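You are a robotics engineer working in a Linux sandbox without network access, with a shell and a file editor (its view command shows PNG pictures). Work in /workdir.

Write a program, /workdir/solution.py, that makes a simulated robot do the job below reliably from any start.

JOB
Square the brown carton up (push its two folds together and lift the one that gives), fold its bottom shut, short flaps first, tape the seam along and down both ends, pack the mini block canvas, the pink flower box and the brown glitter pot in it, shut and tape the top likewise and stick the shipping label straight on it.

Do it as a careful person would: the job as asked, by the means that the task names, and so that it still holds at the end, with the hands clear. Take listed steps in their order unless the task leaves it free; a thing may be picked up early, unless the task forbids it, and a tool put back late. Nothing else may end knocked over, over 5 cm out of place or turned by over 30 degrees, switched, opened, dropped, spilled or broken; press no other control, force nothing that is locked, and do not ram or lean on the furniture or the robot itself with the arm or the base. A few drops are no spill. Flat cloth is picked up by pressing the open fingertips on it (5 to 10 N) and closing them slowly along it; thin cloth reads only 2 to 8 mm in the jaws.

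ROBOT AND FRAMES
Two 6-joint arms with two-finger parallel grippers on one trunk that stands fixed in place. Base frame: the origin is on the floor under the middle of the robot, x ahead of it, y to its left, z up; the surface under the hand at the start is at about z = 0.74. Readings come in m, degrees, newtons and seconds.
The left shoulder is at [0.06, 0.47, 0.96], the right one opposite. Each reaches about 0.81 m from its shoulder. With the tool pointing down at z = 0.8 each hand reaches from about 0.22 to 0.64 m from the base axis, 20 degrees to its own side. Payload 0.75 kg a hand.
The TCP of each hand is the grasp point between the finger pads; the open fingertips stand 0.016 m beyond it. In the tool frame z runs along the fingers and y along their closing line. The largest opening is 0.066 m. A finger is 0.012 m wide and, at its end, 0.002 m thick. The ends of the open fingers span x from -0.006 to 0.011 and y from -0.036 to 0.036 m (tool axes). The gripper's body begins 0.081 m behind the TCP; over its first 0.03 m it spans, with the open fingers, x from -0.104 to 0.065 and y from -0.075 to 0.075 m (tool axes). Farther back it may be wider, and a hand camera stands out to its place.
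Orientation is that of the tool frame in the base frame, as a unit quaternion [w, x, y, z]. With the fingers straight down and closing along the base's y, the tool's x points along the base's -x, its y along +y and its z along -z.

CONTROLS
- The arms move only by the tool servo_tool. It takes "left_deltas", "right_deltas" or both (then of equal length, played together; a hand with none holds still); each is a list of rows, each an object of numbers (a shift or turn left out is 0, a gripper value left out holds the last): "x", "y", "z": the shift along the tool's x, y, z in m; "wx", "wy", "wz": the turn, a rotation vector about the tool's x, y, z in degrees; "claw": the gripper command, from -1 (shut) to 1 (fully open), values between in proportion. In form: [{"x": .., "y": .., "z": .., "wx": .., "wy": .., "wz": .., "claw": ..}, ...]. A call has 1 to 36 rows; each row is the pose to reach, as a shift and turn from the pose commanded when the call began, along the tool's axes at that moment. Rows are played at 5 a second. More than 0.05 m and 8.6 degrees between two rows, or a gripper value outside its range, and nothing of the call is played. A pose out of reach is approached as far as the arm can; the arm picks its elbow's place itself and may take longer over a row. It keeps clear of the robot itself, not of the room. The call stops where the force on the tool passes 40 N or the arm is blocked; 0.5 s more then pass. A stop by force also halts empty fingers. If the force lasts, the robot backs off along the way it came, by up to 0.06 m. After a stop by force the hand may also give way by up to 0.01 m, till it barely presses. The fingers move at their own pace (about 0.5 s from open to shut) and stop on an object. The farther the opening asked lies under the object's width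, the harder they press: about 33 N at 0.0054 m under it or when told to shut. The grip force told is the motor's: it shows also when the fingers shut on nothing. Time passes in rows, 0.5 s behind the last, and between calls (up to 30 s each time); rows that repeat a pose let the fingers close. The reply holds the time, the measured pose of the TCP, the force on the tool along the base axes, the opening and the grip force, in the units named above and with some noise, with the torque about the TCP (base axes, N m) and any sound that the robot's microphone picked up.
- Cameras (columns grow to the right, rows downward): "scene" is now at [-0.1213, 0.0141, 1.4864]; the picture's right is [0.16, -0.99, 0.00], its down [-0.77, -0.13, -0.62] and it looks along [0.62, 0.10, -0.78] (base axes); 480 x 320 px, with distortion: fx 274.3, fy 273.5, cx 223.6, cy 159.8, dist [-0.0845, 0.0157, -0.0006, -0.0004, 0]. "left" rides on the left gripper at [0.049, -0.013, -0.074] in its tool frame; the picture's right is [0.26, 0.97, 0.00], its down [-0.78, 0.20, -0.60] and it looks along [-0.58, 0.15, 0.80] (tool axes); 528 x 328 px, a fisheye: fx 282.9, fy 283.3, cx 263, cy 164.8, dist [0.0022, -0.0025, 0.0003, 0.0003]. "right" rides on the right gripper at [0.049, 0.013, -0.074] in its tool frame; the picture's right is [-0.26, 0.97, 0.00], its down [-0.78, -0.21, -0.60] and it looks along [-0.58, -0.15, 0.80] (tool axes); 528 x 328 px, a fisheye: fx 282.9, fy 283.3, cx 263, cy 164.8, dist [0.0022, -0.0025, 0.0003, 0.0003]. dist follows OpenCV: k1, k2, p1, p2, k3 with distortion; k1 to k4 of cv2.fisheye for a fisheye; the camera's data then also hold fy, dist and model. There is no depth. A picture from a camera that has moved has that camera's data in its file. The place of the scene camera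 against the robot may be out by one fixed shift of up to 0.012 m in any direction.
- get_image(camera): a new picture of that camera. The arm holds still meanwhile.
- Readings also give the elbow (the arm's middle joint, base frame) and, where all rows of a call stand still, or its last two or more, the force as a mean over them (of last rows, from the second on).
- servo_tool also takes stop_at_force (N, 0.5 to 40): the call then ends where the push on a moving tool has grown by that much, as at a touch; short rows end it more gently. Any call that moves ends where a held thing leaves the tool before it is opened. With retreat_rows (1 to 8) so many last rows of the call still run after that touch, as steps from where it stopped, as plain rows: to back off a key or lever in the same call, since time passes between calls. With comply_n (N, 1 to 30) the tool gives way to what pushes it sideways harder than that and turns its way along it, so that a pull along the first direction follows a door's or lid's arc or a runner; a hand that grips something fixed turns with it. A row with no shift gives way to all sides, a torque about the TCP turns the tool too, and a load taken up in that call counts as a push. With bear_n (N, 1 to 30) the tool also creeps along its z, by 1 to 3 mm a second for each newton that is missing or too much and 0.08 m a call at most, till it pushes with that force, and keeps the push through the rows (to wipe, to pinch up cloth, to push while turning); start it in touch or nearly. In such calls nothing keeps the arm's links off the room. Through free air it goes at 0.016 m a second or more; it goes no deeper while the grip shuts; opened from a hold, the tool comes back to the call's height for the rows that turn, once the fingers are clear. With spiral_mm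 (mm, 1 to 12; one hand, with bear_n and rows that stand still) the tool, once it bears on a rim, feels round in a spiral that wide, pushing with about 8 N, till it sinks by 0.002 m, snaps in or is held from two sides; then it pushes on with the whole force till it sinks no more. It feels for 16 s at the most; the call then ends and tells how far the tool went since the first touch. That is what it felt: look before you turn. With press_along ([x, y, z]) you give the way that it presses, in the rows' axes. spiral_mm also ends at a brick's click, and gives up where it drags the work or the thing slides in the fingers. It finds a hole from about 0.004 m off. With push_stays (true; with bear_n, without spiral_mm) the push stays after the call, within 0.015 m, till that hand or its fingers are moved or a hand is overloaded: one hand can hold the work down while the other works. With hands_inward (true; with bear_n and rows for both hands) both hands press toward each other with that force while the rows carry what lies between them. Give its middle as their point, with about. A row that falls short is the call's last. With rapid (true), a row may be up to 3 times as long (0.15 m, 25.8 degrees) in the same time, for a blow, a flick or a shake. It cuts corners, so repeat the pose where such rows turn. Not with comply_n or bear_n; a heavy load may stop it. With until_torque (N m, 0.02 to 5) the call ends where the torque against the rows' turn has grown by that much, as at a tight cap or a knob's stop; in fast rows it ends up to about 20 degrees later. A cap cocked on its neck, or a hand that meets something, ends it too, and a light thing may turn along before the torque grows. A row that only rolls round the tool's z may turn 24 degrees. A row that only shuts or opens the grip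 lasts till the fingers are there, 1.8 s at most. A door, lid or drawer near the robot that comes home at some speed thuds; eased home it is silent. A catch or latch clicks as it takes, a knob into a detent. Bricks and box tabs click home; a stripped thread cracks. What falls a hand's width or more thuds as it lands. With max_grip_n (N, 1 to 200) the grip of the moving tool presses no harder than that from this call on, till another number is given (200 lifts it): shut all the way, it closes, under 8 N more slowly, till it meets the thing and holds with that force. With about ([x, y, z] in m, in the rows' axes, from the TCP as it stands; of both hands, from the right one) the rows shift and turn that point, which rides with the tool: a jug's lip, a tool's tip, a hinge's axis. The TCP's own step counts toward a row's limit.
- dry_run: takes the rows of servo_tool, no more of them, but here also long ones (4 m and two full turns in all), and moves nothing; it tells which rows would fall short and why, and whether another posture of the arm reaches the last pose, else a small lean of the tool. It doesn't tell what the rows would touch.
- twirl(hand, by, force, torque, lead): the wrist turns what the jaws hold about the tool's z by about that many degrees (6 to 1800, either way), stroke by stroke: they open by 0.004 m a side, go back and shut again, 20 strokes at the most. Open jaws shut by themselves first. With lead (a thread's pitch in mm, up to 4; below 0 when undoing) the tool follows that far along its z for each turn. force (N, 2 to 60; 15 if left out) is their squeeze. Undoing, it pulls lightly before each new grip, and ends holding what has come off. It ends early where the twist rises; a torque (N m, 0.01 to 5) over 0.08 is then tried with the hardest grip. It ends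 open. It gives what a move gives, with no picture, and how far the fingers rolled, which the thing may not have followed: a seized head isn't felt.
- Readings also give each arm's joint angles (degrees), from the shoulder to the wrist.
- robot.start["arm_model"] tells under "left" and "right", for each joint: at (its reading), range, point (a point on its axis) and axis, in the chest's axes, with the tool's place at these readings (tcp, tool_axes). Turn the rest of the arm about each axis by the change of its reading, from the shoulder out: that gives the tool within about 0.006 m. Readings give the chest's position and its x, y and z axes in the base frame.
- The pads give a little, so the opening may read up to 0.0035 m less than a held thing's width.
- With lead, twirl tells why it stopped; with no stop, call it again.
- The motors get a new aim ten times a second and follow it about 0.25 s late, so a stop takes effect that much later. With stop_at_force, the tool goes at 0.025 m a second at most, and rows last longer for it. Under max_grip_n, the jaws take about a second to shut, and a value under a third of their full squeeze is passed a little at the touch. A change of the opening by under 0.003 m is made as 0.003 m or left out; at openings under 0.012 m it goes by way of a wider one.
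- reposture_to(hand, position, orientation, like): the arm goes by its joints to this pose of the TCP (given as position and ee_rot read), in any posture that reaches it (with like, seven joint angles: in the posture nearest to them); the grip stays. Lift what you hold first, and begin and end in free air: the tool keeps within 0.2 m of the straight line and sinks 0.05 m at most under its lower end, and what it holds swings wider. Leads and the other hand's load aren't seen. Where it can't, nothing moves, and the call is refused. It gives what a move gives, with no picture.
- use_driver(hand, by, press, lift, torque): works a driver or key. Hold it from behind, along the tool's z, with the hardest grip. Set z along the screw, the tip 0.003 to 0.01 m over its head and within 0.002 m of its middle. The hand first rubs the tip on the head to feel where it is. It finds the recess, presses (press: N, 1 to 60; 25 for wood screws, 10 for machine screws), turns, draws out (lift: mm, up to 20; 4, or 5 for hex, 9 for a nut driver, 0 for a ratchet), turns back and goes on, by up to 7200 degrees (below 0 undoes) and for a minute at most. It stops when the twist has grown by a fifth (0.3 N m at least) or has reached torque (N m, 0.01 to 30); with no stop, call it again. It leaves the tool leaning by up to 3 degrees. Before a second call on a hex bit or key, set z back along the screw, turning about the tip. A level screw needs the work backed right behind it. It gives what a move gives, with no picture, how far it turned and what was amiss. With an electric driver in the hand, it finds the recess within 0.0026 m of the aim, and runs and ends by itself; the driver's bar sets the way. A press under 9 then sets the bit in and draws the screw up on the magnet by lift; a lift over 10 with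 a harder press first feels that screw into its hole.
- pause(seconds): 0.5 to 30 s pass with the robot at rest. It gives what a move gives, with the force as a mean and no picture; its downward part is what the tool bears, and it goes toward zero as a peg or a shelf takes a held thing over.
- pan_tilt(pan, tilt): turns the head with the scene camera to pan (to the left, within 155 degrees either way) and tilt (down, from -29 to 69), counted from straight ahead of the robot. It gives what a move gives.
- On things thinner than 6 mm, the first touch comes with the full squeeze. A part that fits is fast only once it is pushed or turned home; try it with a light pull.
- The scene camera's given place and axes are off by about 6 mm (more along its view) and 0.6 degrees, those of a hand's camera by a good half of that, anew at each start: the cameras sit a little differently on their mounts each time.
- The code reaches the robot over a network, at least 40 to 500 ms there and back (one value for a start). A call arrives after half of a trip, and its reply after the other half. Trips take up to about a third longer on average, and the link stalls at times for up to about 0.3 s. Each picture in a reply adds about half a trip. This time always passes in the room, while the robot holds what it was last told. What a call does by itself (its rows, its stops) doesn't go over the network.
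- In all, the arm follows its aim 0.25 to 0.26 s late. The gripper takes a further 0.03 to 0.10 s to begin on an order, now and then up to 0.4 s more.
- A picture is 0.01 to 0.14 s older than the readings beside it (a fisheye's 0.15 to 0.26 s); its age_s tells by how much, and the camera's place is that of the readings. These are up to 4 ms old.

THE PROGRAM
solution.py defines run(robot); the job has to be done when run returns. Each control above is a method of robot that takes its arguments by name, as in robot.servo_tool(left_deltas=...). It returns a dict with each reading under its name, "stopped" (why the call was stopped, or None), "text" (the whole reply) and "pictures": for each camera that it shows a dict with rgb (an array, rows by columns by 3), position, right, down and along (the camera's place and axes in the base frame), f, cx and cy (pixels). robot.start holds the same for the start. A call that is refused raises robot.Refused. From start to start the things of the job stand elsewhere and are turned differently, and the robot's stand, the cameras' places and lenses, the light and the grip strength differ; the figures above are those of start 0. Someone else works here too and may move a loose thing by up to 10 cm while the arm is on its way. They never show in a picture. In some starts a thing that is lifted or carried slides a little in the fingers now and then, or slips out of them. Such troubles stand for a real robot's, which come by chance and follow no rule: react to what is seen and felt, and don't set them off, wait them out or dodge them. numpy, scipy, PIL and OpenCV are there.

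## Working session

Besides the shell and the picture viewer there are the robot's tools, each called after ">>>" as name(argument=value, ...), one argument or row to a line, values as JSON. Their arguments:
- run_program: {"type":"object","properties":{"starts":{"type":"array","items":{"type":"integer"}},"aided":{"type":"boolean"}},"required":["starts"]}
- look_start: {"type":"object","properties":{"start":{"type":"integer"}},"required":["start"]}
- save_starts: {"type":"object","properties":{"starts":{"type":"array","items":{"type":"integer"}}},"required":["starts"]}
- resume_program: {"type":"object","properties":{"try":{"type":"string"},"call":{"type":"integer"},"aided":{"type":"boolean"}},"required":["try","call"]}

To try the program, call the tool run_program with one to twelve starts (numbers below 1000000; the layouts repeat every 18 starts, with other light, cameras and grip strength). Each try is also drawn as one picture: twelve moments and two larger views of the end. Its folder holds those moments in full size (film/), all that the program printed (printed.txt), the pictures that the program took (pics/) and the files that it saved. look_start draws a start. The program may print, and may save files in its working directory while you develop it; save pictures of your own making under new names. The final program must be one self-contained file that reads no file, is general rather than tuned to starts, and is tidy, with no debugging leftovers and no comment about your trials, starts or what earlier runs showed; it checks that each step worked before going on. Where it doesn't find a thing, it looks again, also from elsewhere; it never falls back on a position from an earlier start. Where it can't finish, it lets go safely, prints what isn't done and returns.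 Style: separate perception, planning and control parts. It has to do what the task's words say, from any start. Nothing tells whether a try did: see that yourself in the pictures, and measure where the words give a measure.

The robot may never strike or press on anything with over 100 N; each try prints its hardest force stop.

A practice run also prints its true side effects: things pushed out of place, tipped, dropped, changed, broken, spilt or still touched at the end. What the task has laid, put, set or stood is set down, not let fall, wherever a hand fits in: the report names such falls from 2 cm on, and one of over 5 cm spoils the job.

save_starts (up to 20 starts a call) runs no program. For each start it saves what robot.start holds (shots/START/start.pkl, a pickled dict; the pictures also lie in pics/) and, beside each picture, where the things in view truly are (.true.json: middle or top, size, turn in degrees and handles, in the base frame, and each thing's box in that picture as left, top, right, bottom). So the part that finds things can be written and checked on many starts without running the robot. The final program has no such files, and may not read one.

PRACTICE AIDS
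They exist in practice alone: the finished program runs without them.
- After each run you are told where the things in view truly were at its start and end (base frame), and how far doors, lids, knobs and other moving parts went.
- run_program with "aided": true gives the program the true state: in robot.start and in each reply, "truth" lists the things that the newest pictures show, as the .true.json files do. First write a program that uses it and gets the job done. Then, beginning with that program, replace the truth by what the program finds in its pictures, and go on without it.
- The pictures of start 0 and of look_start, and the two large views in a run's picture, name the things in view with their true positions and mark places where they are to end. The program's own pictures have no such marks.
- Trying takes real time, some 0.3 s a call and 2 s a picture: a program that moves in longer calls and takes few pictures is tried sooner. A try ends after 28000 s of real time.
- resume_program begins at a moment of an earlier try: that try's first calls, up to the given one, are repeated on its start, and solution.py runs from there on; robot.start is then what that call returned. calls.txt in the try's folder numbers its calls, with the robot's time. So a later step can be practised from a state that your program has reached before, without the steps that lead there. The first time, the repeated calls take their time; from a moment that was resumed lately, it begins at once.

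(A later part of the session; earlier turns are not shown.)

```bash
cd /workdir && sed -n 1,162p src/route.py; grep -n "class Arm" -A75 src/base.py
```

```text
# ======================================================================================
# Planning: reach, clearance and routes
# ======================================================================================

PALM = np.vstack([Block.spanning(low, high).points(0.026) for low, high in (
    ((-0.023, -0.075, -0.10), (0.023, 0.075, -0.075)),  # rail
    ((0.038, -0.025, -0.095), (0.063, 0.025, -0.072)),  # camera
    ((-0.12, -0.026, -0.14), (-0.065, 0.026, -0.095)),  # bracket
    ((-0.04, -0.026, -0.2), (0.02, 0.026, -0.125)))])  # body
FINGER = np.array([(0.0065, 0.001, 0.015), (-0.003, 0.001, 0.015), (0.002, 0.008, 0.0), (0.002, 0.014, -0.018),
                   (0.014, 0.004, -0.018), (-0.015, 0.004, -0.018), (0, 0.023, -0.04), (0.03, 0.01, -0.055),
                   (-0.031, 0.01, -0.058), (0, 0.038, -0.057)])
HOME = {"left": Pose(vec(0.30, 0.30, 1.0), tool(-25, 20)), "right": Pose(vec(0.32, -0.50, 1.02), tool(0, 20))}

# The joint angles along a way, how far they stay inside their ranges (degrees) and how far the arm stays off things (m).
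Track = namedtuple("Track", "joints margin clearance")

# A plan is a list of legs: for each hand that moves its poses, which the hands pass in step; and how fast.
Leg = namedtuple("Leg", "ways pace")


def leg(left=None, right=None, **pace):
    return Leg({hand: way if isinstance(way, list) else [way] for hand, way in zip(HANDS, (left, right)) if way}, pace)


def both(way_of, **pace):
    return leg(way_of("left"), way_of("right"), **pace)


def joined(plan):
    ways = {hand: [pose for part in plan for pose in part.ways.get(hand, [])] for hand in HANDS}
    return {hand: poses for hand, poses in ways.items() if poses}


def looking(hand, eye, target, roll=0.0):
    """The pose in which the hand's camera is at eye and has the target just beyond the fingertips."""
    d = unit(target - eye)
    sight = unit(vec(-0.42, 0.14 * SIDE[hand], 0.9))
    R = tool(bearing(d), math.degrees(math.acos(-d[2])), roll) @ rot(np.cross(sight, Z), math.degrees(math.acos(sight[2])))
    return tip_at(eye, R, (0.049, -0.013 * SIDE[hand], -0.074), OPEN)


def joint_line(start, end, count=41):
    """A line between two postures on which the forearm rolls only while the wrist is bent."""
    t = np.linspace(0, 1, count)
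    line = start + (end - start) * t[:, None]
    if np.abs(line[:, 4]).max() < 20 and abs(end[3] - start[3]) > 10:
        line[:, 4] += np.copysign(25, line[count // 2, 4]) * np.sin(np.pi * t)
    rolled = np.cumsum(np.clip(np.abs(line[:, 4]) - 6, 0.01, 20) * (t > 0))
    lag = (rolled / rolled[-1] - t) * (end[3] - start[3])
    line[:, 3] += lag
    line[:, 5] = np.clip(line[:, 5] - lag, -172, 172)
    line[[0, -1]] = start, end
    return line


class Planner:
    """Knows what stands where, and judges ways for the hands by their reach and their clearance."""

    def __init__(self, arms):
        self.arms = arms
        self.load = {hand: np.zeros((0, 3)) for hand in HANDS}
        self.things = {"table": [Block.spanning((0, -2, 0), (2, 2, TABLE))],
                       "platform": [Block.spanning((-1, -2, 0), (0.2, 2, 0.83))]}

    def blocks(self, ignore=()):
        return [block for name, blocks in self.things.items() if name not in ignore for block in blocks]

    def room(self, points, ignore=()):
        return min(block.distance(points).min() for block in self.blocks(ignore))

    def body(self, hand, q, gap):
        """Points of the hand, its load and the arm, and how thick they are there."""
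        p, R, joints, _ = self.arms[hand].chain(q)
        finger = FINGER + Y * gap / 2
        points = p + np.vstack([PALM, finger, finger * (1, -1, 1), self.load[hand]]) @ R.T
        links = np.vstack([np.linspace(joints[3], joints[2], 8), np.linspace(joints[2], joints[1], 8)[1:5]])
        return np.vstack([points, links]), np.r_[np.zeros(len(points)), np.full(len(links), 0.035)]

    def clearance(self, hand, line, gaps, ignore=(), other=None):
        """How near the arm comes to things, and to the other arm if its body is given, along a line of postures."""
        bodies = [self.body(hand, q, gap) for q, gap in zip(line, np.broadcast_to(gaps, len(line)))]
        points, thick = np.vstack([b[0] for b in bodies]), np.concatenate([b[1] for b in bodies])
        least = min((block.distance(points) - thick).min() for block in self.blocks(ignore))
        if other is not None:
            least = min(least, (cdist(points, other[0]) - thick[:, None] - other[1]).min() - 0.012)
        return least

    def track(self, hand, poses, now=None, ignore=None):
        """The better posture for passing through the poses; things are minded, but for the ignored, if any are named."""
        arm, tracks = self.arms[hand], []
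        gap, places, gaps = OPEN, [], []
        for a, b in zip(poses[:1] + poses, poses):
            gap, n = gap if b.gap is None else b.gap, pieces(a, b, 0.02, 5)
            places += [between(a, b, (k + 1) / n) for k in range(n)]
            gaps += [gap] * n
        first = arm.ik(*places[0])
        for q in (first, arm.flipped(first)):
            line, margin = [], 1e3
            for place in places:
                last, q = q, arm.ik(*place, q)
                margin = min(margin, arm.margin(q), 45 - np.abs(q - last).max())
                line.append(q)
            tracks.append(Track(line, margin, 1.0))
        best = max(tracks, key=lambda t: min(t.margin, 12) - 0.03 * abs(t.joints[0][3])
                   - (0 if now is None else 0.01 * np.abs(t.joints[0] - now).max()))
        if ignore is None or best.margin < 0:
            return best
        return best._replace(clearance=self.clearance(hand, best.joints, gaps, ignore))

    def worth(self, plan, ignore=(), floor=-np.inf):
        """1 for a plan with room to spare; below 0 for one that is out of reach or runs into something."""
        value = 1.0
        for hand, poses in joined(plan).items():
            track = self.track(hand, poses, ignore=ignore)
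            value = min(value, (track.margin - 2) / 10, (track.margin - 2) / 3, track.clearance / 0.012)
            if value <= floor:
                break
        return value

    def best(self, options, make, ignore=()):
        """Of the options (cost, arguments for make), the one whose plan is worth most: its worth and its arguments."""
        chosen, top = None, -np.inf
        for cost, *arguments in sorted(options, key=lambda option: option[0]):
            if 1 - cost <= top + 0.05:
                break
            value = self.worth(make(*arguments), ignore, top + cost)
            if value - cost > top:
                chosen, top = (value, arguments), value - cost
        return chosen

    def route(self, hand, start, end, gap, other):
        """Postures to pass on the way between two others, so as to keep off things and off the other arm."""
        arm = self.arms[hand]

        def beside(q):
            p, R = arm.fk(q)
            near = [arm.ik(p + by, R, q) for by in (Z * 0.07, Z * 0.04 - R[:, 2] * 0.08, Z * 0.15, Z * 0.12 - R[:, 2] * 0.12)]
            return [[]] + [[v] for v in near if arm.margin(v) > 3 and np.abs(v - q).max() < 70]

        def leg(a, b):
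            key = a.tobytes() + b.tobytes()
            if key not in known:
                known[key] = self.clearance(hand, joint_line(a, b, 21), gap, other=other)
            return known[key]

        known, chosen, top = {}, None, -np.inf
        home = arm.ik(*HOME[hand][:2])
        high = arm.ik(HOME[hand].p + Z * 0.12, HOME[hand].R)
        wanted = min(0.025, self.clearance(hand, [start, end], gap, other=other) - 0.002)
        for middle, first, last in itertools.product(([], [home], [high]), beside(start), beside(end)):
            stops = [start] + first + middle + last + [end]
            least = np.inf
            for a, b in zip(stops, stops[1:]):
                least = min(least, leg(a, b))
                if least <= top:
                    break
            if least > top:
                chosen, top = stops[1:], least
            if top >= wanted:
                break
        return chosen
132:class Arm:
133-    """Kinematics of one arm; its joints are waist, shoulder, elbow, forearm roll, wrist bend and wrist roll."""
134-    UPPER, FORE, HAND = vec(0.05955, 0, 0.3), 0.3, 0.1998
135-    LOW = vec(-175, -104, 2, -175, -105, -175)
136-    HIGH = vec(175, 70, 178, 175, 126, 175)
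137-    TOOL = np.array([[0, 0, 1.0], [0, 1, 0], [-1, 0, 0]])
138-
139-    def __init__(self, hand, error=np.zeros(15)):
140-        """error: true joint angles less their readings, the shoulder's shift, and the camera's shift and turn."""
141-        self.hand, self.side = hand, SIDE[hand]
142-        self.shoulder = vec(0.06, 0.47 * self.side, 0.96) + error[6:9]
143-        self.offset, self.mount = error[:6], error[9:]
144-
145-    def chain(self, q):
146-        """The tool's place and axes, and a point and an axis for each joint."""
147-        s = self.side
148-        R0 = rot(Z, -s * q[0])
149-        R1 = R0 @ rot(Y, q[1])
150-        elbow = self.shoulder + R1 @ self.UPPER
151-        R2 = R1 @ rot(Y, q[2] - 90)
152-        wrist = elbow + R2[:, 0] * self.FORE
153-        R3 = R2 @ rot(X, -s * q[3])
154-        R4 = R3 @ rot(Y, q[4])
155-        R5 = R4 @ rot(X, -s * q[5])
156-        axes = [-s * Z, R0[:, 1], R0[:, 1], -s * R2[:, 0], R3[:, 1], -s * R4[:, 0]]
157-        points = [self.shoulder, self.shoulder, elbow, wrist, wrist, wrist]
158-        return wrist + R5[:, 0] * self.HAND, R5 @ self.TOOL, np.array(points), np.array(axes)
159-
160-    def fk(self, q):
161-        return self.chain(q)[:2]
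162-
163-    def ik(self, p, R, near=None):
164-        """Joint angles for a pose; beyond its reach the elbow comes out as overstretched."""
165-        s = self.side
166-        w = p - R[:, 2] * self.HAND - self.shoulder
167-        r, d, a = math.hypot(w[0], w[1]), np.linalg.norm(w), np.linalg.norm(self.UPPER)
168-        crank = math.degrees(math.atan2(self.UPPER[0], self.UPPER[2]))
169-        c1 = (a * a + d * d - self.FORE ** 2) / (2 * a * d)
170-        c2 = (d * d - a * a - self.FORE ** 2) / (2 * a * self.FORE)
171-        q0 = -s * bearing(w)
172-        q1 = math.degrees(math.atan2(r, w[2]) - math.acos(min(c1, 1))) - crank
173-        q2 = math.degrees(math.acos(np.clip(c2, -1, 1))) + crank - 200 * max(0.0, c2 - 1)
174-        M = (rot(Z, -s * q0) @ rot(Y, q1 + q2 - 90)).T @ R @ self.TOOL.T
175-        bend = math.degrees(math.acos(np.clip(M[0, 0], -1, 1)))
176-        q3, q5 = -s * bearing((-M[2, 0], M[1, 0])), -s * bearing((M[0, 2], M[0, 1]))
177-        q = vec(q0, q1, q2, wrap(q3), bend, wrap(q5))
178-        options = [q, self.flipped(q)]
179-        if near is None:
180-            return min(options, key=lambda o: abs(o[3]))
181-        for o in options:
182-            o[[3, 5]] = near[[3, 5]] + wrap(o[[3, 5]] - near[[3, 5]])
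183-        return min(options, key=lambda o: np.abs(o - near).sum())
184-
185-    @staticmethod
186-    def flipped(q):
187-        """The other posture of the wrist for the same pose."""
188-        return vec(*q[:3], wrap(q[3] + 180), -q[4], wrap(q[5] + 180))
189-
190-    def margin(self, q):
191-        """By how many degrees true joint angles stay inside their ranges and short of a stretched elbow."""
192-        read = q - self.offset
193-        return min((read - self.LOW).min(), (self.HIGH - read).min(), q[2] - 20)
194-
195-    def weight(self, q):
196-        """The torque of the arm's own weight on each joint."""
197-        p, _, points, axes = self.chain(q)
198-        links = [(0.8, points[1] + points[2], 2), (0.7, points[2] + points[3], 4), (0.9, points[3] + p, 5)]
199-        return sum((np.cross(ends / 2 - points, -9.81 * mass * Z) * axes).sum(1) * (np.arange(6) < n)
200-                   for mass, ends, n in links)
201-
202-
203-class View:
204-    """One picture with its lens and place; from a hand camera also with the arm's joint readings."""
205-
206-    def __init__(self, picture, joints=None):
207-        self.rgb = np.asarray(picture["rgb"])
```

```bash
cd /workdir; sed -n 205,285p src/things.py; grep -n "^def \|^class " src/sight.py; grep -n "def locate(" -B2 -A62 src/sight.py
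```

```text
            return [self.p + Z * width / 2 + lid @ (rot(Z, self.yaw) @ rot(Y, 90)).T]
        return [self.p + Z * (height - 0.0068) + lid if self.round else corners(self.blocks()[0])]


class Gun(namedtuple("Gun", "p R")):
    """The tape gun by its middle. Its x axis runs from the handle to the roller; z is up when it lies on the table."""
    LYING = TABLE + 0.029
    HANDLE = Block.spanning((-0.151, -0.029, -0.0145), (-0.023, -0.0078, 0.0135))
    HUB = disc(vec(0.0365, 0.008, 0.0245), 0.038)
    ROLLER, GRIP, CENTRE = vec(0.14, -0.051, 0), vec(-0.04, -0.0184, -0.0085), vec(0.03, -0.005, 0)
    BLOCKS = (HANDLE, Block.spanning((-0.017, -0.025, -0.029), (0.089, 0.039, 0.026)),
              Block.spanning((0.004, -0.046, -0.029), (0.068, 0.06, 0.026)),
              Block.spanning((0.07, -0.064, -0.029), (0.153, -0.015, 0.026)))
    WEIGHT = 4.0
    LEAN = 35  # of the fingers on its handle, so that the handle's tail rests against the hand's camera
    PRYING = 4500  # degrees that it turns for each metre that it pries the jaws open
    colour = "red"

    @classmethod
    def lying(cls, p, yaw):
        return cls(at_height(p, cls.LYING), rot(Z, yaw))

    @property
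    def yaw(self):
        return bearing(self.R[:, 0])

    def at(self, points):
        return self.p + points @ self.R.T

    def nudged(self, x):
        return Gun(self.p + vec(x[0], x[1], 0), rot(Z, x[2]) @ self.R)

    @classmethod
    def held(cls, slide=0.0, droop=0.0, turn=0.0, pry=0.0):
        """In the frame of the hand that holds it, after it has slid forwards, sunk with its nose, turned and pried the jaws."""
        R = rot(Z, pry) @ tool(0, cls.LEAN + droop).T @ rot(Z, turn)
        return cls(R @ (X * slide - cls.GRIP), R)

    def placed(self, p, R):
        return Gun(p + R @ self.p, R @ self.R)

    def solids(self):
        """Its red parts."""
        return [self.at(corners(self.HANDLE)), self.at(self.HUB)]

    def blocks(self):
        return [block.placed(self.p, self.R) for block in self.BLOCKS]


class Label(Placed):
    """The shipping label by its middle; its length runs along yaw, away from the end that stands off its feeder."""
    HALF, FED = vec(0.057, 0.038, 0), TABLE + 0.075
    colour = "white"

    def nudged(self, x):
        return Label(*super().nudged(x))

    def solids(self):
        return [self.at(CORNERS[::2] * self.HALF)]

    def blocks(self):
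        """Its feeder, and its end that stands off that."""
        return [Block.spanning(low, high).placed(self.p, self.R)
                for low, high in (((-0.034, -0.06, -0.075), (0.086, 0.06, 0)), ((-0.057, -0.038, -0.012), (0, 0.038, 0)))]


class Leaflet(Placed):
    """The board with the instructions, by the middle of its foot; it leans back along yaw."""
    HALF, HIGH, BACK = 0.21, 0.265, 0.095
    colour = "board"

    def nudged(self, x):
        return Leaflet(*super().nudged(x))

    def solids(self):
        return [self.at([(x, y, z) for x, z in ((0, 0), (self.BACK, self.HIGH)) for y in (-self.HALF, self.HALF)])]

    def blocks(self):
        slope = math.degrees(math.atan2(self.BACK, self.HIGH))
        board = Block.spanning((0, -self.HALF, 0), (0.1, self.HALF, self.HIGH / cos(slope)))
        return [board.placed(self.p, self.R @ rot(Y, slope))]
5:def ramp(values, low, high):
9:def sample(image, uv, outside=None):
14:def filled(likeness, reach):
23:def level_grid(centre, half, cell):
29:def table_colour(views):
41:class Shot:
116:def hulls(view, solids):
124:def outline(view, solids):
144:def profiles(view, points, ahead, reach):
152:def peak_of(scores, offsets):
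159:def along_edge(image, grid, normal):
164:def watch_outline(shot, likeness, model, place=None):
188:def watch_creases(shot, model, place):
207:def adjust(observers, spread, reaches):
227:def search(shot, thing, span, turns, ring=0.016):
253:def locate(shot, thing, span, turn):
276:def locate_fallen(shot, pot, span):
282:def silhouette(view, solids):
289:def favours(shot, thing, rival):
295:def short_flap_angle(shot, carton, side):
305:def gun_slip(shot, hand, slip):
317:def seated(shot, hand):
324:def sharpest_edge(shot, line, direction, offsets, sign):
334:def off_seam(shot, carton, gun):
349:def taped(shot, points, across):
358:def area_inside(shot, carton, colour):
365:def watch_fingers(shots, place):
375:def calibrate(flat, scene, shots):
251-
252-
253:def locate(shot, thing, span, turn):
254-    """The thing as a shot shows it, within span and turn of where it was thought to be; and how well it fits."""
255-    shot = shot.unmasked() if isinstance(thing, Label) else shot.masked(thing.colour)
256-    if isinstance(thing, Flat):
257-        shot = shot.lit()
258-    if isinstance(thing, Item) and thing.round:
259-        turn = 0
260-    expected = thing
261-    if span > 0.04:
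262-        thing, _ = search(shot, thing, span, np.linspace(-turn, turn, 2 * math.ceil(turn / 8) + 1))
263-        span, turn = 0.02, min(turn, 8)
264-    thing, score = search(shot, thing, span, np.linspace(-turn, turn, 2 * math.ceil(turn / 3) + 1))
265-    if thing.colour == "card" and favours(shot, thing, expected) < 0.1:
266-        thing = expected
267-    observer = watch_outline(shot, shot.like(thing.colour), lambda x: thing.nudged(x).solids())
268-    spread, reaches = [0.01, 0.01, 4], (8, 5, 3) if shot.view.fisheye else (4, 3, 2)
269-    if isinstance(thing, Carton) and thing.limp:
270-        spread.append(8)
271-    if isinstance(thing, Item) and thing.tipped:
272-        spread[2], reaches = 40, reaches[:1] * 3 + reaches
273-    return thing.nudged(adjust([observer], spread, reaches)[0]), score
274-
275-
276-def locate_fallen(shot, pot, span):
277-    """Like locate, for the pot that may have tipped over."""
278-    upright, lying = (locate(shot, pot._replace(tipped=tipped), span, 90) for tipped in (False, True))
279-    return lying if favours(shot, lying[0], upright[0]) > 0.28 else upright
280-
281-
282-def silhouette(view, solids):
283-    mask = np.zeros(view.rgb.shape[:2], np.int16)
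284-    for solid in solids:
285-        cv2.fillConvexPoly(mask, cv2.convexHull(np.round(view.project(solid) * 16).astype(np.int32)), 1, shift=4)
286-    return mask
287-
288-
289-def favours(shot, thing, rival):
290-    """How far a shot shows a thing rather than its rival, from -1 to 1, judged by where the two differ."""
291-    weights = (silhouette(shot.view, thing.solids()) - silhouette(shot.view, rival.solids())) * shot.known
292-    return (weights * (2 * shot.like(thing.colour) - 1)).sum() / (np.abs(weights).sum() + 20)
293-
294-
295-def short_flap_angle(shot, carton, side):
296-    """How far an upper short flap is folded in, by where its edge stands out against the far long flap; 0 if nowhere."""
297-    angles, radii = np.arange(15, 130, 3.0), np.linspace(0.04, 0.072, 9)
298-    reach = np.array([Z * cos(angle) - carton.along * side * sin(angle) for angle in angles])
299-    corner = carton.at(side * (END - BOARD / 2), FLANK - 2 * BOARD, SHORT_HINGE)
300-    light = np.median(sample(shot.light, shot.view.project(corner + reach[:, None] * radii[:, None])), axis=1)
301-    rise = np.exp(light[6:] - light.max()) - np.exp(light[:-6] - light.max())
302-    return angles[3:-3][rise.argmax()] if rise.max() > 0.08 else 0.0
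303-
304-
305-def gun_slip(shot, hand, slip):
306-    """How the gun has slipped in a hand with this pose: arguments for Gun.held, which were slip before."""
307-    def gun(slip, shift=ZERO):
308-        return Gun.held(*slip).placed(hand.p + shift, hand.R)
309-
310-    for rival in itertools.product(np.arange(0, 0.045, 0.008), (0, 18, 30), [slip[2]]):
311-        if favours(shot, gun(rival), gun(slip)) > 0.35:
312-            slip = vec(*rival)
313-    observer = watch_outline(shot, shot.like("red"), lambda x: gun(slip + x[:3], x[3:]).solids())
314-    return slip + adjust([observer], (0.01, 1.5, 3, 0.002, 0.002, 0.002), (6, 4, 3, 2))[0][:3]
315-
```

```bash
cd /workdir && sed -n 1,150p src/sight.py; grep -n "class Placed" -A26 src/things.py
```

```text
# ======================================================================================
# Perception
# ======================================================================================

def ramp(values, low, high):
    return np.clip((values - low) / (high - low), 0, 1)


def sample(image, uv, outside=None):
    border = dict(borderMode=cv2.BORDER_REPLICATE) if outside is None else dict(borderValue=outside)
    return cv2.remap(image, uv[..., 0].astype(np.float32), uv[..., 1].astype(np.float32), cv2.INTER_LINEAR, **border)


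def filled(likeness, reach):
    """A likeness with the dents and holes of its patches filled, as far as they lie near the patches."""
    mask = (likeness > 0.5).astype(np.uint8)
    near = cv2.dilate(mask, np.ones((reach, reach), np.uint8))
    for contour in cv2.findContours(mask, cv2.RETR_EXTERNAL, cv2.CHAIN_APPROX_SIMPLE)[0]:
        cv2.fillConvexPoly(mask, cv2.convexHull(contour), 1)
    return np.maximum(likeness, cv2.erode(mask, np.ones((3, 3), np.uint8)) * near)


def level_grid(centre, half, cell):
    """Points of a level square; rows run along x and columns along y."""
    steps = np.arange(-round(half / cell), round(half / cell) + 1) * cell
    return centre + steps[:, None, None] * X + steps[None, :, None] * Y


def table_colour(views):
    """The colour that a camera gives to the grey table."""
    ground = level_grid(vec(0.48, -0.17, TABLE), 0.36, 0.005)[36:-36]
    logs = np.log(np.vstack([sample(v.rgb, v.project(ground), 0).reshape(-1, 3) for v in views]) + 1.0)
    logs = logs[(logs.min(1) > np.percentile(logs[logs > 0], 90) - 1.2) & (logs.max(1) < math.log(245))]
    warmth = logs[:, 0] - logs[:, 2]
    counts, edges = np.histogram(warmth, 40, (-0.8, 1.2))
    counts = np.convolve(counts, [1, 2, 1], "same")
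    peaks = [k for k in range(1, 39) if counts[k] >= max(counts[k - 1], counts[k + 1], 0.3 * counts.max())]
    return np.exp(np.median(logs[np.abs(warmth - edges[peaks[0]] - 0.025) < 0.1], axis=0))


class Shot:
    """A picture freed of its colour cast, and how far each pixel looks like one thing or another."""

    GREY = 140.0

    def __init__(self, view, table, arms=()):
        """arms: points of the robot that may hide things, and how thick it is there."""
        self.view = view
        self.rgb = cv2.GaussianBlur(view.rgb.astype(np.float32), (0, 0), 0.6) * (self.GREY / table).astype(np.float32)
        logs = np.log(self.rgb + 6)
        self.clipped = ramp(view.rgb.astype(np.float32), 240, 252)
        self.light = logs.mean(2) - math.log(self.GREY + 6)
        self.light += self.clipped.min(2) * np.maximum(0.4 - self.light, 0)
        self.warmth = logs[..., 0] - logs[..., 2]
        self.redness = logs[..., 0] - logs[..., 1]
        black = (self.rgb.max(2) < 78) & (np.abs(self.warmth) < 0.38) & (np.abs(self.redness) < 0.22)
        size = 9 if view.fisheye else 3
        black = cv2.morphologyEx(black.astype(np.uint8), cv2.MORPH_OPEN, np.ones((size, size), np.uint8))
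        self.known = 1 - cv2.dilate(black, np.ones((3, 3), np.uint8)).astype(np.float32)
        self.behind_arms = np.zeros_like(black)
        for points, thick in arms:
            depths = (points - view.p) @ view.R[:, 2]
            for uv, radius in zip(view.project(points), view.f[0] * (thick + 0.02) / np.maximum(depths, 0.1)):
                cv2.circle(self.behind_arms, np.clip(uv, -1e4, 1e4).round().astype(int).tolist(), round(radius), 1, -1)

    def like(self, colour):
        """How far each pixel has a colour, from 0 to 1."""
        light, warmth, redness = self.light, self.warmth, self.redness
        if colour == "card":
            return ramp(warmth, 0.25, 0.45) * ramp(redness, 0.6, 0.45)
        if colour == "teal":
            teal, flower = ramp(warmth, -0.08, -0.22) * ramp(redness, -0.05, -0.2), ramp(redness - 0.6 * warmth, 0.02, 0.08)
            return np.maximum(filled(teal, 61 if self.view.fisheye else 21), 0.5 * flower)
        if colour == "pink":
            pink = ramp(redness - 0.4 * warmth, 0.01, 0.05) * ramp(warmth, 0.55, 0.4) * ramp(warmth, -0.05, 0.03)
            return np.maximum(pink, ramp(light, 0.2, 0.35) * (1.0 if self.view.fisheye else 0.5))
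        if colour == "orange":
            reddish = np.maximum(ramp(redness - 0.35 * warmth, 0.04, 0.1), self.clipped[..., 0] * ramp(redness, 0.22, 0.27))
            orange = reddish * ramp(warmth, 0.45, 0.65) * ramp(redness, 0.7, 0.55)
            gloss = filled(orange, 61) * ramp(light, -0.25, -0.05) * ramp(warmth, 0.1, 0.2) * self.view.fisheye
            return np.maximum(orange, gloss)
        if colour == "red":
            return ramp(redness - 0.5 * warmth, 0.1, 0.3) * ramp(redness, 0.3, 0.5)
        if colour == "board":
            return cv2.morphologyEx(ramp(light, 0.15, 0.3), cv2.MORPH_CLOSE, np.ones((21, 21), np.uint8))
        return ramp(light, -0.5, 0.3) if self.view.fisheye else ramp(light, 0.1, 0.35)

    def masked(self, colour):
        """The same shot with nothing taken as seen round the arms, except for a colour; and deep shadows as seen."""
        shot = copy.copy(self)
        if colour in ("card", "teal") and self.behind_arms.any():
            shot.known = np.maximum(self.known, 1 - cv2.dilate(self.behind_arms, np.ones((15, 15), np.uint8)))
        shot.known = shot.known * np.maximum(1 - self.behind_arms, self.like(colour) > 0.5)
        return shot

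    def lit(self):
        """The same shot with no colour in its dark parts, such as the wooden floor under the table."""
        shot = copy.copy(self)
        shot.warmth = self.warmth * ramp(self.light, -1.0, -0.6)
        return shot

    def without(self, things):
        """The same shot with nothing taken as seen where these things are."""
        shot = copy.copy(self)
        hidden = silhouette(self.view, [solid for thing in things for solid in thing.solids()])
        shot.known = self.known * (1 - cv2.dilate(hidden, np.ones((5, 5), np.uint8)))
        return shot

    def unmasked(self):
        """The same shot with its black parts, mostly the robot's own, taken as seen."""
        shot = copy.copy(self)
        shot.known = np.ones_like(self.known)
        return shot


def hulls(view, solids):
    """For each convex solid the indices, among all their vertices, of its outline as the camera sees it."""
    c = (np.vstack(solids) - view.p) @ view.R
    flat = (c[:, :2] / np.maximum(c[:, 2:], 0.01)).astype(np.float32)
    starts = np.cumsum([0] + [len(solid) for solid in solids])
    return [a + cv2.convexHull(flat[a:b], returnPoints=False)[:, 0] for a, b in zip(starts, starts[1:])], flat


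def outline(view, solids):
    """Samples of the joint outline of convex solids, as weights of their vertices; and the same a little farther on."""
    rings, flat = hulls(view, solids)
    first, second = np.concatenate(rings), np.concatenate([np.roll(ring, -1) for ring in rings])
    uv = view.project(np.vstack(solids))
    counts = np.clip(np.round(np.linalg.norm(uv[second] - uv[first], axis=1) / (8 if view.fisheye else 3)), 0, 60).astype(int)
    counts[(counts == 0) & (np.arange(len(counts)) % 2 == 0)] = 1
    edge = np.repeat(np.arange(len(counts)), counts)
    t = np.concatenate([(np.arange(n) + 0.5) / n for n in counts if n])
    mix = np.eye(len(flat))[first[edge]] * (1 - t[:, None]) + np.eye(len(flat))[second[edge]] * t[:, None]
    step = (np.eye(len(flat))[second[edge]] - np.eye(len(flat))[first[edge]]) * 0.01
    c = (mix @ np.vstack(solids) - view.p) @ view.R
    beyond = c[:, :2] / np.maximum(c[:, 2:], 0.01) + unit(flat[second] - flat[first])[edge][:, ::-1] * (1, -1) * 3 / view.f[0]
    free = c[:, 2] > 0.03
    for ring in rings:
        side, to = flat[np.roll(ring, -1)] - flat[ring], beyond[:, None] - flat[ring]
        free &= (side[:, 0] * to[..., 1] - side[:, 1] * to[..., 0]).min(1) < 0
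    return mix[free], (mix + step)[free]


def profiles(view, points, ahead, reach):
    """Pixels of points on an edge, the edge's outward normals, and offsets along these with their pixels."""
    uv = view.project(points)
    normal = unit(view.project(ahead) - uv)[:, ::-1] * (1, -1)
    offsets = np.arange(-reach - 3, reach + 3.01, 0.5)
    return uv, normal, offsets, uv[:, None] + normal[:, None] * offsets[:, None]

27:class Placed(namedtuple("Placed", "p yaw")):
28-    """Where a thing stands and how it is turned."""
29-
30-    @property
31-    def R(self):
32-        return rot(Z, self.yaw)
33-
34-    def at(self, points):
35-        return self.p + np.asarray(points, float) @ self.R.T
36-
37-    def nudged(self, x):
38-        return Placed(self.p + vec(x[0], x[1], 0), self.yaw + x[2])
39-
40-
41-class Carton(namedtuple("Carton", "p axes angle flaps")):
42-    """The carton as a tube with flaps.
43-
44-    Its axes point to the left end wall, to the back wall and to the top. The angle is that between
45-    the front wall and the left one: nearly 0 when it is flat. Flaps maps (end, kind) to the degrees
46-    that the two of a pair are folded in, the left or back one first, with end 1 for the top and -1 for the bottom.
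47-    """
48-    colour = "card"
49-
50-    @classmethod
51-    def resting(cls, p, yaw, up, angle=90.0, flaps=None):
52-        """On the table, with the back wall up (up: "back" or "front") or an end up ("top" or "bottom")."""
53-        flaps = flaps or {(end, kind): (0, 0) for end in (1, -1) for kind in ("short", "long")}
```

```bash
cd /workdir && sed -n 227,251p src/sight.py; sed -n 1,58p src/bot.py; grep -n "^def tool" -A8 src/base.py; grep -n "class Item" -A34 src/things.py; grep -n "pot_fell\|tipped" src/*.py | cut -c1-150; grep -n "see.*gun" runs/138_start212/log.txt | head -12; ls runs/138_start212/*.pkl
```

```text
def search(shot, thing, span, turns, ring=0.016):
    """The thing, shifted by up to span and turned by one of turns, where it fits best; and how well, at most 1."""
    view, best = shot.view, (thing, -1.0)
    centre = np.vstack(thing.solids()).mean(0)
    cell = 0.004 if span > 0.05 or thing.colour == "card" else 0.002

    def cast(solid):
        return view.p + (solid - view.p) * ((centre[2] - view.p[2]) / np.minimum(solid[:, 2:] - view.p[2], -0.02))

    shadows = [[cast(solid) - centre for solid in thing.nudged((0, 0, turn)).solids()] for turn in turns]
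    n = math.ceil((min(0.6, max(np.abs(solid).max() for solids in shadows for solid in solids)) + ring) / cell)
    m = round(span / cell)
    signed = sample((2 * shot.like(thing.colour) - 1) * shot.known, view.project(level_grid(centre, (n + m) * cell, cell)), 0)
    kernel = cv2.getStructuringElement(cv2.MORPH_ELLIPSE, (2 * round(ring / cell) + 1,) * 2)
    for turn, solids in zip(turns, shadows):
        mask = np.zeros((2 * n + 1, 2 * n + 1), np.uint8)
        for solid in solids:
            cv2.fillConvexPoly(mask, cv2.convexHull(np.round((solid[:, 1::-1] / cell + n) * 16).astype(np.int32)), 1, shift=4)
        around = cv2.dilate(mask, kernel) - mask
        template = (0.6 * mask / mask.sum() - 0.4 * around / max(1, around.sum())).astype(np.float32)
        _, score, _, (j, i) = cv2.minMaxLoc(cv2.matchTemplate(signed.astype(np.float32), template, cv2.TM_CCORR))
        if score > best[1]:
            best = thing.nudged(((i - m) * cell, (j - m) * cell, turn)), score
    return best

# ======================================================================================
# Control
# ======================================================================================

# Stops that a move may go on after: words in their reason, and how often.
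SPRINGING, STRAINING = ("left the tool", 12), ("passed its limit|blocked", 2)


class Bot:
    """Moves the hands through true poses in the base frame, making up for the give, sag and friction of the joints."""
    GIVE = vec(0.8, 0.29, 0.3, 1.0, 1.3, 5.4)  # degrees for each N m
    SAG = vec(0, 0.156, 0.12, 0.6, 0.45, 0)
    FRICTION = vec(0.17, 0.08, 0.33, 0.15, 0.17, 0.12)  # degrees
    LOADED_FRICTION = vec(0, 0.1, 0, 0, 0, 0)
    LEAD = 5.8  # degrees that a command may lie beyond its joint, well short of where the arm counts as blocked

    def __init__(self, robot):
        self.robot = robot
        self.now = dict(robot.start)
        self.plain = {hand: Arm(hand) for hand in HANDS}  # the arms as the robot takes them to be
        self.arms = dict(self.plain)
        self.heard = ""
        self.command, self.goal, self.slide, self.push, self.burden = {}, {}, {}, {}, {}
        for hand in HANDS:
            self.bear(hand)
            self.resync(hand)

    def bear(self, hand, weight=0.0, centre=ZERO, contact=ZERO):
        """Tells what the hand holds: its weight, its centre and the point that pushes (tool axes)."""
        self.burden[hand] = weight, centre, contact

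    def readings(self, hand):
        """The joint readings, made finer by the reading of the tool's pose."""
        near = vec(*self.now[hand + "_joint angles"])[[0, 1, 3, 4, 5, 6]]
        w, x, y, z = self.now[hand + "_ee_rot"]
        q = self.plain[hand].ik(vec(*self.now[hand + "_position"]), Rotation.from_quat([x, y, z, w]).as_matrix(), near)
        return q if np.abs(q - near).max() < 0.5 else near

    def where(self, hand):
        return Pose(*self.arms[hand].fk(self.readings(hand) + self.arms[hand].offset))

    def posture(self, hand):
        """The true joint angles that the arm aims at."""
        return self.goal[hand] + self.arms[hand].offset

    def aim(self, hand):
        return Pose(*self.arms[hand].fk(self.posture(hand)), None, self.push[hand])

    def gap(self, hand):
        return self.now[hand + "_finger_gap"]

    def listen(self):
        """What was heard since the last time of asking."""
        heard, self.heard = self.heard, ""
        return heard

    def resync(self, hand):
        """Works out the commanded joint angles from the readings and the load on the motors."""
88:def tool(yaw, lean=0.0, roll=0.0):
89-    """Fingers leaning from straight down towards the heading yaw, rolled about themselves."""
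90-    return rot(Z, yaw) @ rot(Y, -lean) @ np.diag([-1.0, 1.0, -1.0]) @ rot(Z, roll)
91-
92-
93-def tip_at(p, R, tip, gap=None, push=ZERO):
94-    """The pose that brings a point of the hand (tool axes) to p."""
95-    return Pose(p - R @ vec(*tip), R, gap, push)
96-
172:class Item(namedtuple("Item", "p yaw name tipped", defaults=[False])):
173-    """One of the things to be packed, with its length along yaw. If it is the pot and lies on its side, p is under its lid."""
174-    SIZES = {"mini block canvas": (0.0795, 0.0555, 0.0255), "pink flower box": (0.0895, 0.052, 0.0335),
175-             "brown glitter pot": (0.0515, 0.0515, 0.04)}
176-
177-    @property
178-    def colour(self):
179-        return dict(zip(self.SIZES, ("teal", "pink", "orange")))[self.name]
180-
181-    @property
182-    def size(self):
183-        return vec(0.0665, 0.0515, 0.0515) if self.tipped else vec(*self.SIZES[self.name])
184-
185-    @property
186-    def round(self):
187-        return self.colour == "orange" and not self.tipped
188-
189-    @property
190-    def squeeze(self):
191-        """How hard it is gripped, in newtons."""
192-        return 20 if self.round or self.tipped else 8
193-
194-    def nudged(self, x):
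195-        return self._replace(p=self.p + vec(x[0], x[1], 0), yaw=self.yaw + x[2])
196-
197-    def blocks(self):
198-        return [Block(self.p + Z * self.size[2] / 2, rot(Z, self.yaw), self.size / 2)]
199-
200-    def solids(self):
201-        """What shows its colour: all of a block, the lid of the pot."""
202-        _, width, height = self.size
203-        lid = cylinder(0, 0, width / 2, -0.0068, 0.0068)
204-        if self.tipped:
205-            return [self.p + Z * width / 2 + lid @ (rot(Z, self.yaw) @ rot(Y, 90)).T]
206-        return [self.p + Z * (height - 0.0068) + lid if self.round else corners(self.blocks()[0])]
src/job.py:22:        self.table, self.head, self.things, self.pot_fell = {}, np.zeros(6), {}, False
src/job.py:42:        if name == POT and self.pot_fell and shot.view.fisheye:
src/job.py:255:            if item and item.tipped == old.tipped and moved(old, item) < 0.02:
src/job.py:285:                self.pot_fell = True
src/sight.py:271:    if isinstance(thing, Item) and thing.tipped:
src/sight.py:277:    """Like locate, for the pot that may have tipped over."""
src/sight.py:278:    upright, lying = (locate(shot, pot._replace(tipped=tipped), span, 90) for tipped in (False, True))
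src/things.py:172:class Item(namedtuple("Item", "p yaw name tipped", defaults=[False])):
src/things.py:183:        return vec(0.0665, 0.0515, 0.0515) if self.tipped else vec(*self.SIZES[self.name])
src/things.py:187:        return self.colour == "orange" and not self.tipped
src/things.py:192:        return 20 if self.round or self.tipped else 8
src/things.py:204:        if self.tipped:
src/ways.py:242:    yaw, z = item.yaw + turn, (0.031 if item.tipped else max(0.0265, item.size[2] - 0.004)) + 0.003 * ramp(abs(tilt), 8, 16)
6:   see n=51 pe gun [ 0.472 -0.483] 16 s0.65 err[3. 3. 0.] -1
12:   see n=52 pe gun [ 0.472 -0.483] 17 s0.65 err[3. 3. 0.] -0
91:   see n=246 pe gun [ 0.472 -0.483] 17 s0.65
92:   see n=248 pe gun* [ 0.473 -0.484] 17 s0.71 err[4. 2. 0.] 0
99:   see n=269 pe gun [ 0.359 -0.494] 83 s0.16 err[-84.  84.   2.] -43 MISS
100:   see n=270 pe gun [ 0.181 -0.25 ] 89 s0.15 err[-261.  329.    2.] -37 MISS
101:   see n=272 pe gun* [ 0.677 -0.338] 112 s0.13 err[232. 239.   2.] -14 MISS
102:   see n=275 pe gun* [ 0.213 -0.47 ] 75 s0.18 err[-231.  105.    2.] -50 MISS
103:   see n=278 pe gun* [ 0.41  -0.538] 67 s0.23 err[-36.  35.   2.] -58 MISS
104:   see n=281 pe gun* [ 0.476 -0.537] -56 s0.20 err[29. 34.  2.] -1 MISS
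110:   see n=291 pe gun [ 0.367 -0.48 ] 81 s0.18 MISS
111:   see n=293 pe gun [ 0.483 -0.537] -55 s0.21 err[31. 28.  2.] 1 MISS
runs/138_start212/rec.pkl
runs/138_start212/state_fold_long_flaps.pkl
runs/138_start212/state_fold_short_flaps.pkl
runs/138_start212/state_look_round.pkl
runs/138_start212/state_open.pkl
runs/138_start212/state_square.pkl
runs/138_start212/state_tape.pkl
runs/138_start212/state_turn_up_bottom.pkl
```

```bash
cd /workdir && wc -l src/*.py && cat src/bot.py
```

```text
   258 src/base.py
   198 src/bot.py
   781 src/job.py
   162 src/route.py
   398 src/sight.py
   285 src/things.py
   522 src/ways.py
  2604 total
# ======================================================================================
# Control
# ======================================================================================

# Stops that a move may go on after: words in their reason, and how often.
SPRINGING, STRAINING = ("left the tool", 12), ("passed its limit|blocked", 2)


class Bot:
    """Moves the hands through true poses in the base frame, making up for the give, sag and friction of the joints."""
    GIVE = vec(0.8, 0.29, 0.3, 1.0, 1.3, 5.4)  # degrees for each N m
    SAG = vec(0, 0.156, 0.12, 0.6, 0.45, 0)
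    FRICTION = vec(0.17, 0.08, 0.33, 0.15, 0.17, 0.12)  # degrees
    LOADED_FRICTION = vec(0, 0.1, 0, 0, 0, 0)
    LEAD = 5.8  # degrees that a command may lie beyond its joint, well short of where the arm counts as blocked

    def __init__(self, robot):
        self.robot = robot
        self.now = dict(robot.start)
        self.plain = {hand: Arm(hand) for hand in HANDS}  # the arms as the robot takes them to be
        self.arms = dict(self.plain)
        self.heard = ""
        self.command, self.goal, self.slide, self.push, self.burden = {}, {}, {}, {}, {}
        for hand in HANDS:
            self.bear(hand)
            self.resync(hand)

    def bear(self, hand, weight=0.0, centre=ZERO, contact=ZERO):
        """Tells what the hand holds: its weight, its centre and the point that pushes (tool axes)."""
        self.burden[hand] = weight, centre, contact

    def readings(self, hand):
        """The joint readings, made finer by the reading of the tool's pose."""
        near = vec(*self.now[hand + "_joint angles"])[[0, 1, 3, 4, 5, 6]]
        w, x, y, z = self.now[hand + "_ee_rot"]
        q = self.plain[hand].ik(vec(*self.now[hand + "_position"]), Rotation.from_quat([x, y, z, w]).as_matrix(), near)
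        return q if np.abs(q - near).max() < 0.5 else near

    def where(self, hand):
        return Pose(*self.arms[hand].fk(self.readings(hand) + self.arms[hand].offset))

    def posture(self, hand):
        """The true joint angles that the arm aims at."""
        return self.goal[hand] + self.arms[hand].offset

    def aim(self, hand):
        return Pose(*self.arms[hand].fk(self.posture(hand)), None, self.push[hand])

    def gap(self, hand):
        return self.now[hand + "_finger_gap"]

    def listen(self):
        """What was heard since the last time of asking."""
        heard, self.heard = self.heard, ""
        return heard

    def resync(self, hand):
        """Works out the commanded joint angles from the readings and the load on the motors."""
        arm, q = self.arms[hand], self.readings(hand)
        _, _, points, axes = arm.chain(q)
        load = np.r_[np.cross(axes, points[3] - points)[:3] @ self.now[hand + "_ft_force"],
                     axes[3:] @ self.now[hand + "_ft_torque"]]
        self.command[hand] = q - self.GIVE * load - self.SAG * arm.weight(q)
        self.goal[hand], self.slide[hand], self.push[hand] = q, np.zeros(6), ZERO

    def mind_wrist(self, hand):
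        """With its wrist straight the arm may have rolled its forearm otherwise than planned; the way goes on from there."""
        if abs(self.readings(hand)[3] - self.goal[hand][3]) > 15:
            self.goal[hand] = self.readings(hand)

    def commands(self, hand, rows):
        """For each row: the joint command, its goal, the way that the joints slide and the push."""
        arm, last, slide, out = self.arms[hand], self.goal[hand], self.slide[hand], []
        held, centre, contact = self.burden[hand]
        for q, _, push in rows:
            q = q - arm.offset
            p, R, points, axes = arm.chain(q)
            effort = np.cross(axes, p + R @ contact - points) @ push
            effort *= self.LEAD / max(self.LEAD, np.abs(self.GIVE * effort).max())
            effort += np.cross(axes, p + R @ centre - points) @ Z * held
            weight = arm.weight(q)
            slide, last = np.clip(slide + (q - last) / 0.2, -1, 1), q
            friction = slide * (self.FRICTION + self.LOADED_FRICTION * abs(weight))
            out.append((q - self.SAG * weight + self.GIVE * effort + friction, q, slide, push))
        return out

    def call(self, name, **arguments):
        try:
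            reply = getattr(self.robot, name)(**arguments)
        except self.robot.Refused as refusal:
            raise Trouble(f"the robot refused {name}: {refusal}") from refusal
        self.heard += "".join(line for line in reply["text"].splitlines() if line.startswith("heard"))
        self.now.update(reply)

    def picture(self, camera):
        self.call("get_image", camera=camera)
        return View(self.now["pictures"][camera], self.readings(camera) if camera in HANDS else None)

    @staticmethod
    def delta(origin, pose, gap):
        values = np.r_[origin[1].T @ (pose[0] - origin[0]), np.degrees(rotvec(origin[1].T @ pose[1]))]
        row = dict(zip(("x", "y", "z", "wx", "wy", "wz"), map(float, values)))
        return row if gap is None else dict(row, claw=float(np.clip(2 * gap / OPEN - 1, -1, 1)))

    def play(self, rows, despite=("", 0), **options):
        """rows: for each hand a list of (true joint angles, gap, push). Returns why it stopped, or None."""
        commands = {hand: self.commands(hand, r) for hand, r in rows.items()}
        poses = {hand: [self.plain[hand].fk(c[0]) for c in commands[hand]] for hand in rows}
        total, i, escapes = max(map(len, rows.values())), 0, 0
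        while i < total:
            origin = {hand: self.plain[hand].fk(self.command[hand]) for hand in rows}
            deltas, served, j = {hand: [] for hand in rows}, [], i
            while j < total and len(served) < 30:
                if j > i and any(angle_between(origin[hand][1], poses[hand][j][1]) > 115 for hand in rows):
                    break
                legs = {hand: (poses[hand][j - 1] if j > i else origin[hand], poses[hand][j]) for hand in rows}
                n = max(pieces(a, b, 0.049, 8.4) for a, b in legs.values())
                for hand, (a, b) in legs.items():
                    deltas[hand] += [self.delta(origin[hand], between(a, b, (k + 1) / n), rows[hand][j][1]) for k in range(n)]
                served += [j] * n
                j += 1
            self.call("servo_tool", **{hand + "_deltas": d for hand, d in deltas.items()}, **options)
            why = self.now["stopped"] or ("a row fell short" if "out of reach" in self.now["text"] else None)
            if why:
                self.restart(rows)
                escape = re.search(rf"row (\d+).*({despite[0]})", why)
                if not escape or escapes == despite[1]:
                    return why
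                i, escapes = min(served[int(escape[1]) - 1] + 1, total - 1), escapes + 1
                continue
            for hand in rows:
                self.command[hand], self.goal[hand], self.slide[hand], self.push[hand] = commands[hand][j - 1]
            i = j
        return None

    def restart(self, moving):
        """A stop makes both arms go slack; one that was only pressing on something presses again."""
        pressing = {hand: [(self.posture(hand), None, self.push[hand])] * 3 for hand in HANDS
                    if hand not in moving and self.push[hand].any()}
        for hand in HANDS if self.now["stopped"] else moving:
            self.resync(hand)
        if pressing:
            self.play(pressing)

    def move(self, step=0.027, turn=6.0, hold=0, despite=("", 0), **ways):
        """ways: for each hand a pose or a list of poses, joined by straight lines; the hands keep in step."""
        ways = {hand: [self.aim(hand)] + (way if isinstance(way, list) else [way]) for hand, way in ways.items()}
        rows = {hand: [] for hand in ways}
        last = {hand: self.posture(hand) for hand in ways}
        for k in range(1, max(map(len, ways.values()))):
            n = max(max(pieces(w[k - 1], w[k], step, turn), math.ceil(np.linalg.norm(w[k].push - w[k - 1].push) / 3))
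                    for w in ways.values())
            t, dt = 0.0, 1 / n
            while t < 1 - 1e-6:
                u = min(t + dt, 1.0)
                q = {hand: self.arms[hand].ik(*between(w[k - 1], w[k], u), last[hand]) for hand, w in ways.items()}
                if max(np.abs(q[hand] - last[hand]).max() for hand in ways) > 10 and dt > 0.1 / n:
                    dt /= 2
                    continue
                for hand, w in ways.items():
                    if self.arms[hand].margin(q[hand]) < min(-2, self.arms[hand].margin(last[hand]) - 0.1):
                        raise Trouble(f"the {hand} hand does not reach {np.round(w[k].p, 2)}")
                    rows[hand].append((q[hand], w[k].gap, w[k - 1].push * (1 - u) + w[k].push * u))
                last, t, dt = q, u, min(2 * dt, 1 / n)
        return self.play({hand: r + r[-1:] * hold for hand, r in rows.items()}, despite)

    def shift(self, hand, *offsets, **pace):
        return self.move(**{hand: [shifted(self.aim(hand), by) for by in offsets]}, **pace)

    def grip(self, hand, gap, rows=3, force=200):
        return self.play({hand: [(self.posture(hand), gap, self.push[hand])] * rows}, STRAINING, max_grip_n=force)

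    def travel(self, hand, stops, gap, pace=1.0, hold=2):
        """Goes by the joints through the given postures."""
        stops = [self.posture(hand)] + list(stops)
        rows = []
        for start, end in zip(stops, stops[1:]):
            line = joint_line(start, end)
            poses = [self.arms[hand].fk(q) for q in line]
            cost = [max(0.01, np.linalg.norm(b[0] - a[0]) / 0.04, np.abs(dq).max() / 8, angle_between(a[1], b[1]) / 7.5)
                    for a, b, dq in zip(poses, poses[1:], np.diff(line, axis=0))]
            spent = np.r_[0, np.cumsum(cost)] / pace
            for mark in np.linspace(0, spent[-1], math.ceil(spent[-1]) + 1)[1:]:
                rows.append((vec(*(np.interp(mark, spent, angles) for angles in line.T)), gap, ZERO))
        why = self.play({hand: rows + rows[-1:] * hold})
        miss = self.readings(hand) - self.goal[hand]
        if not why and np.abs(miss).max() < 3:  # in free air a miss shows that the command is not quite the one reckoned
            self.command[hand] = self.command[hand] + 0.3 * miss
        return why

    def swing_to(self, hand, q):
        """Has the robot itself take the arm to a posture, for where rows cannot lead it."""
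        read = q - self.arms[hand].offset
        p, R = self.plain[hand].fk(read)
        x, y, z, w = Rotation.from_matrix(R).as_quat()
        self.call("reposture_to", hand=hand, position=p.tolist(), orientation=[w, x, y, z],
                  like=np.insert(read, 2, 0).tolist())
        self.resync(hand)
```

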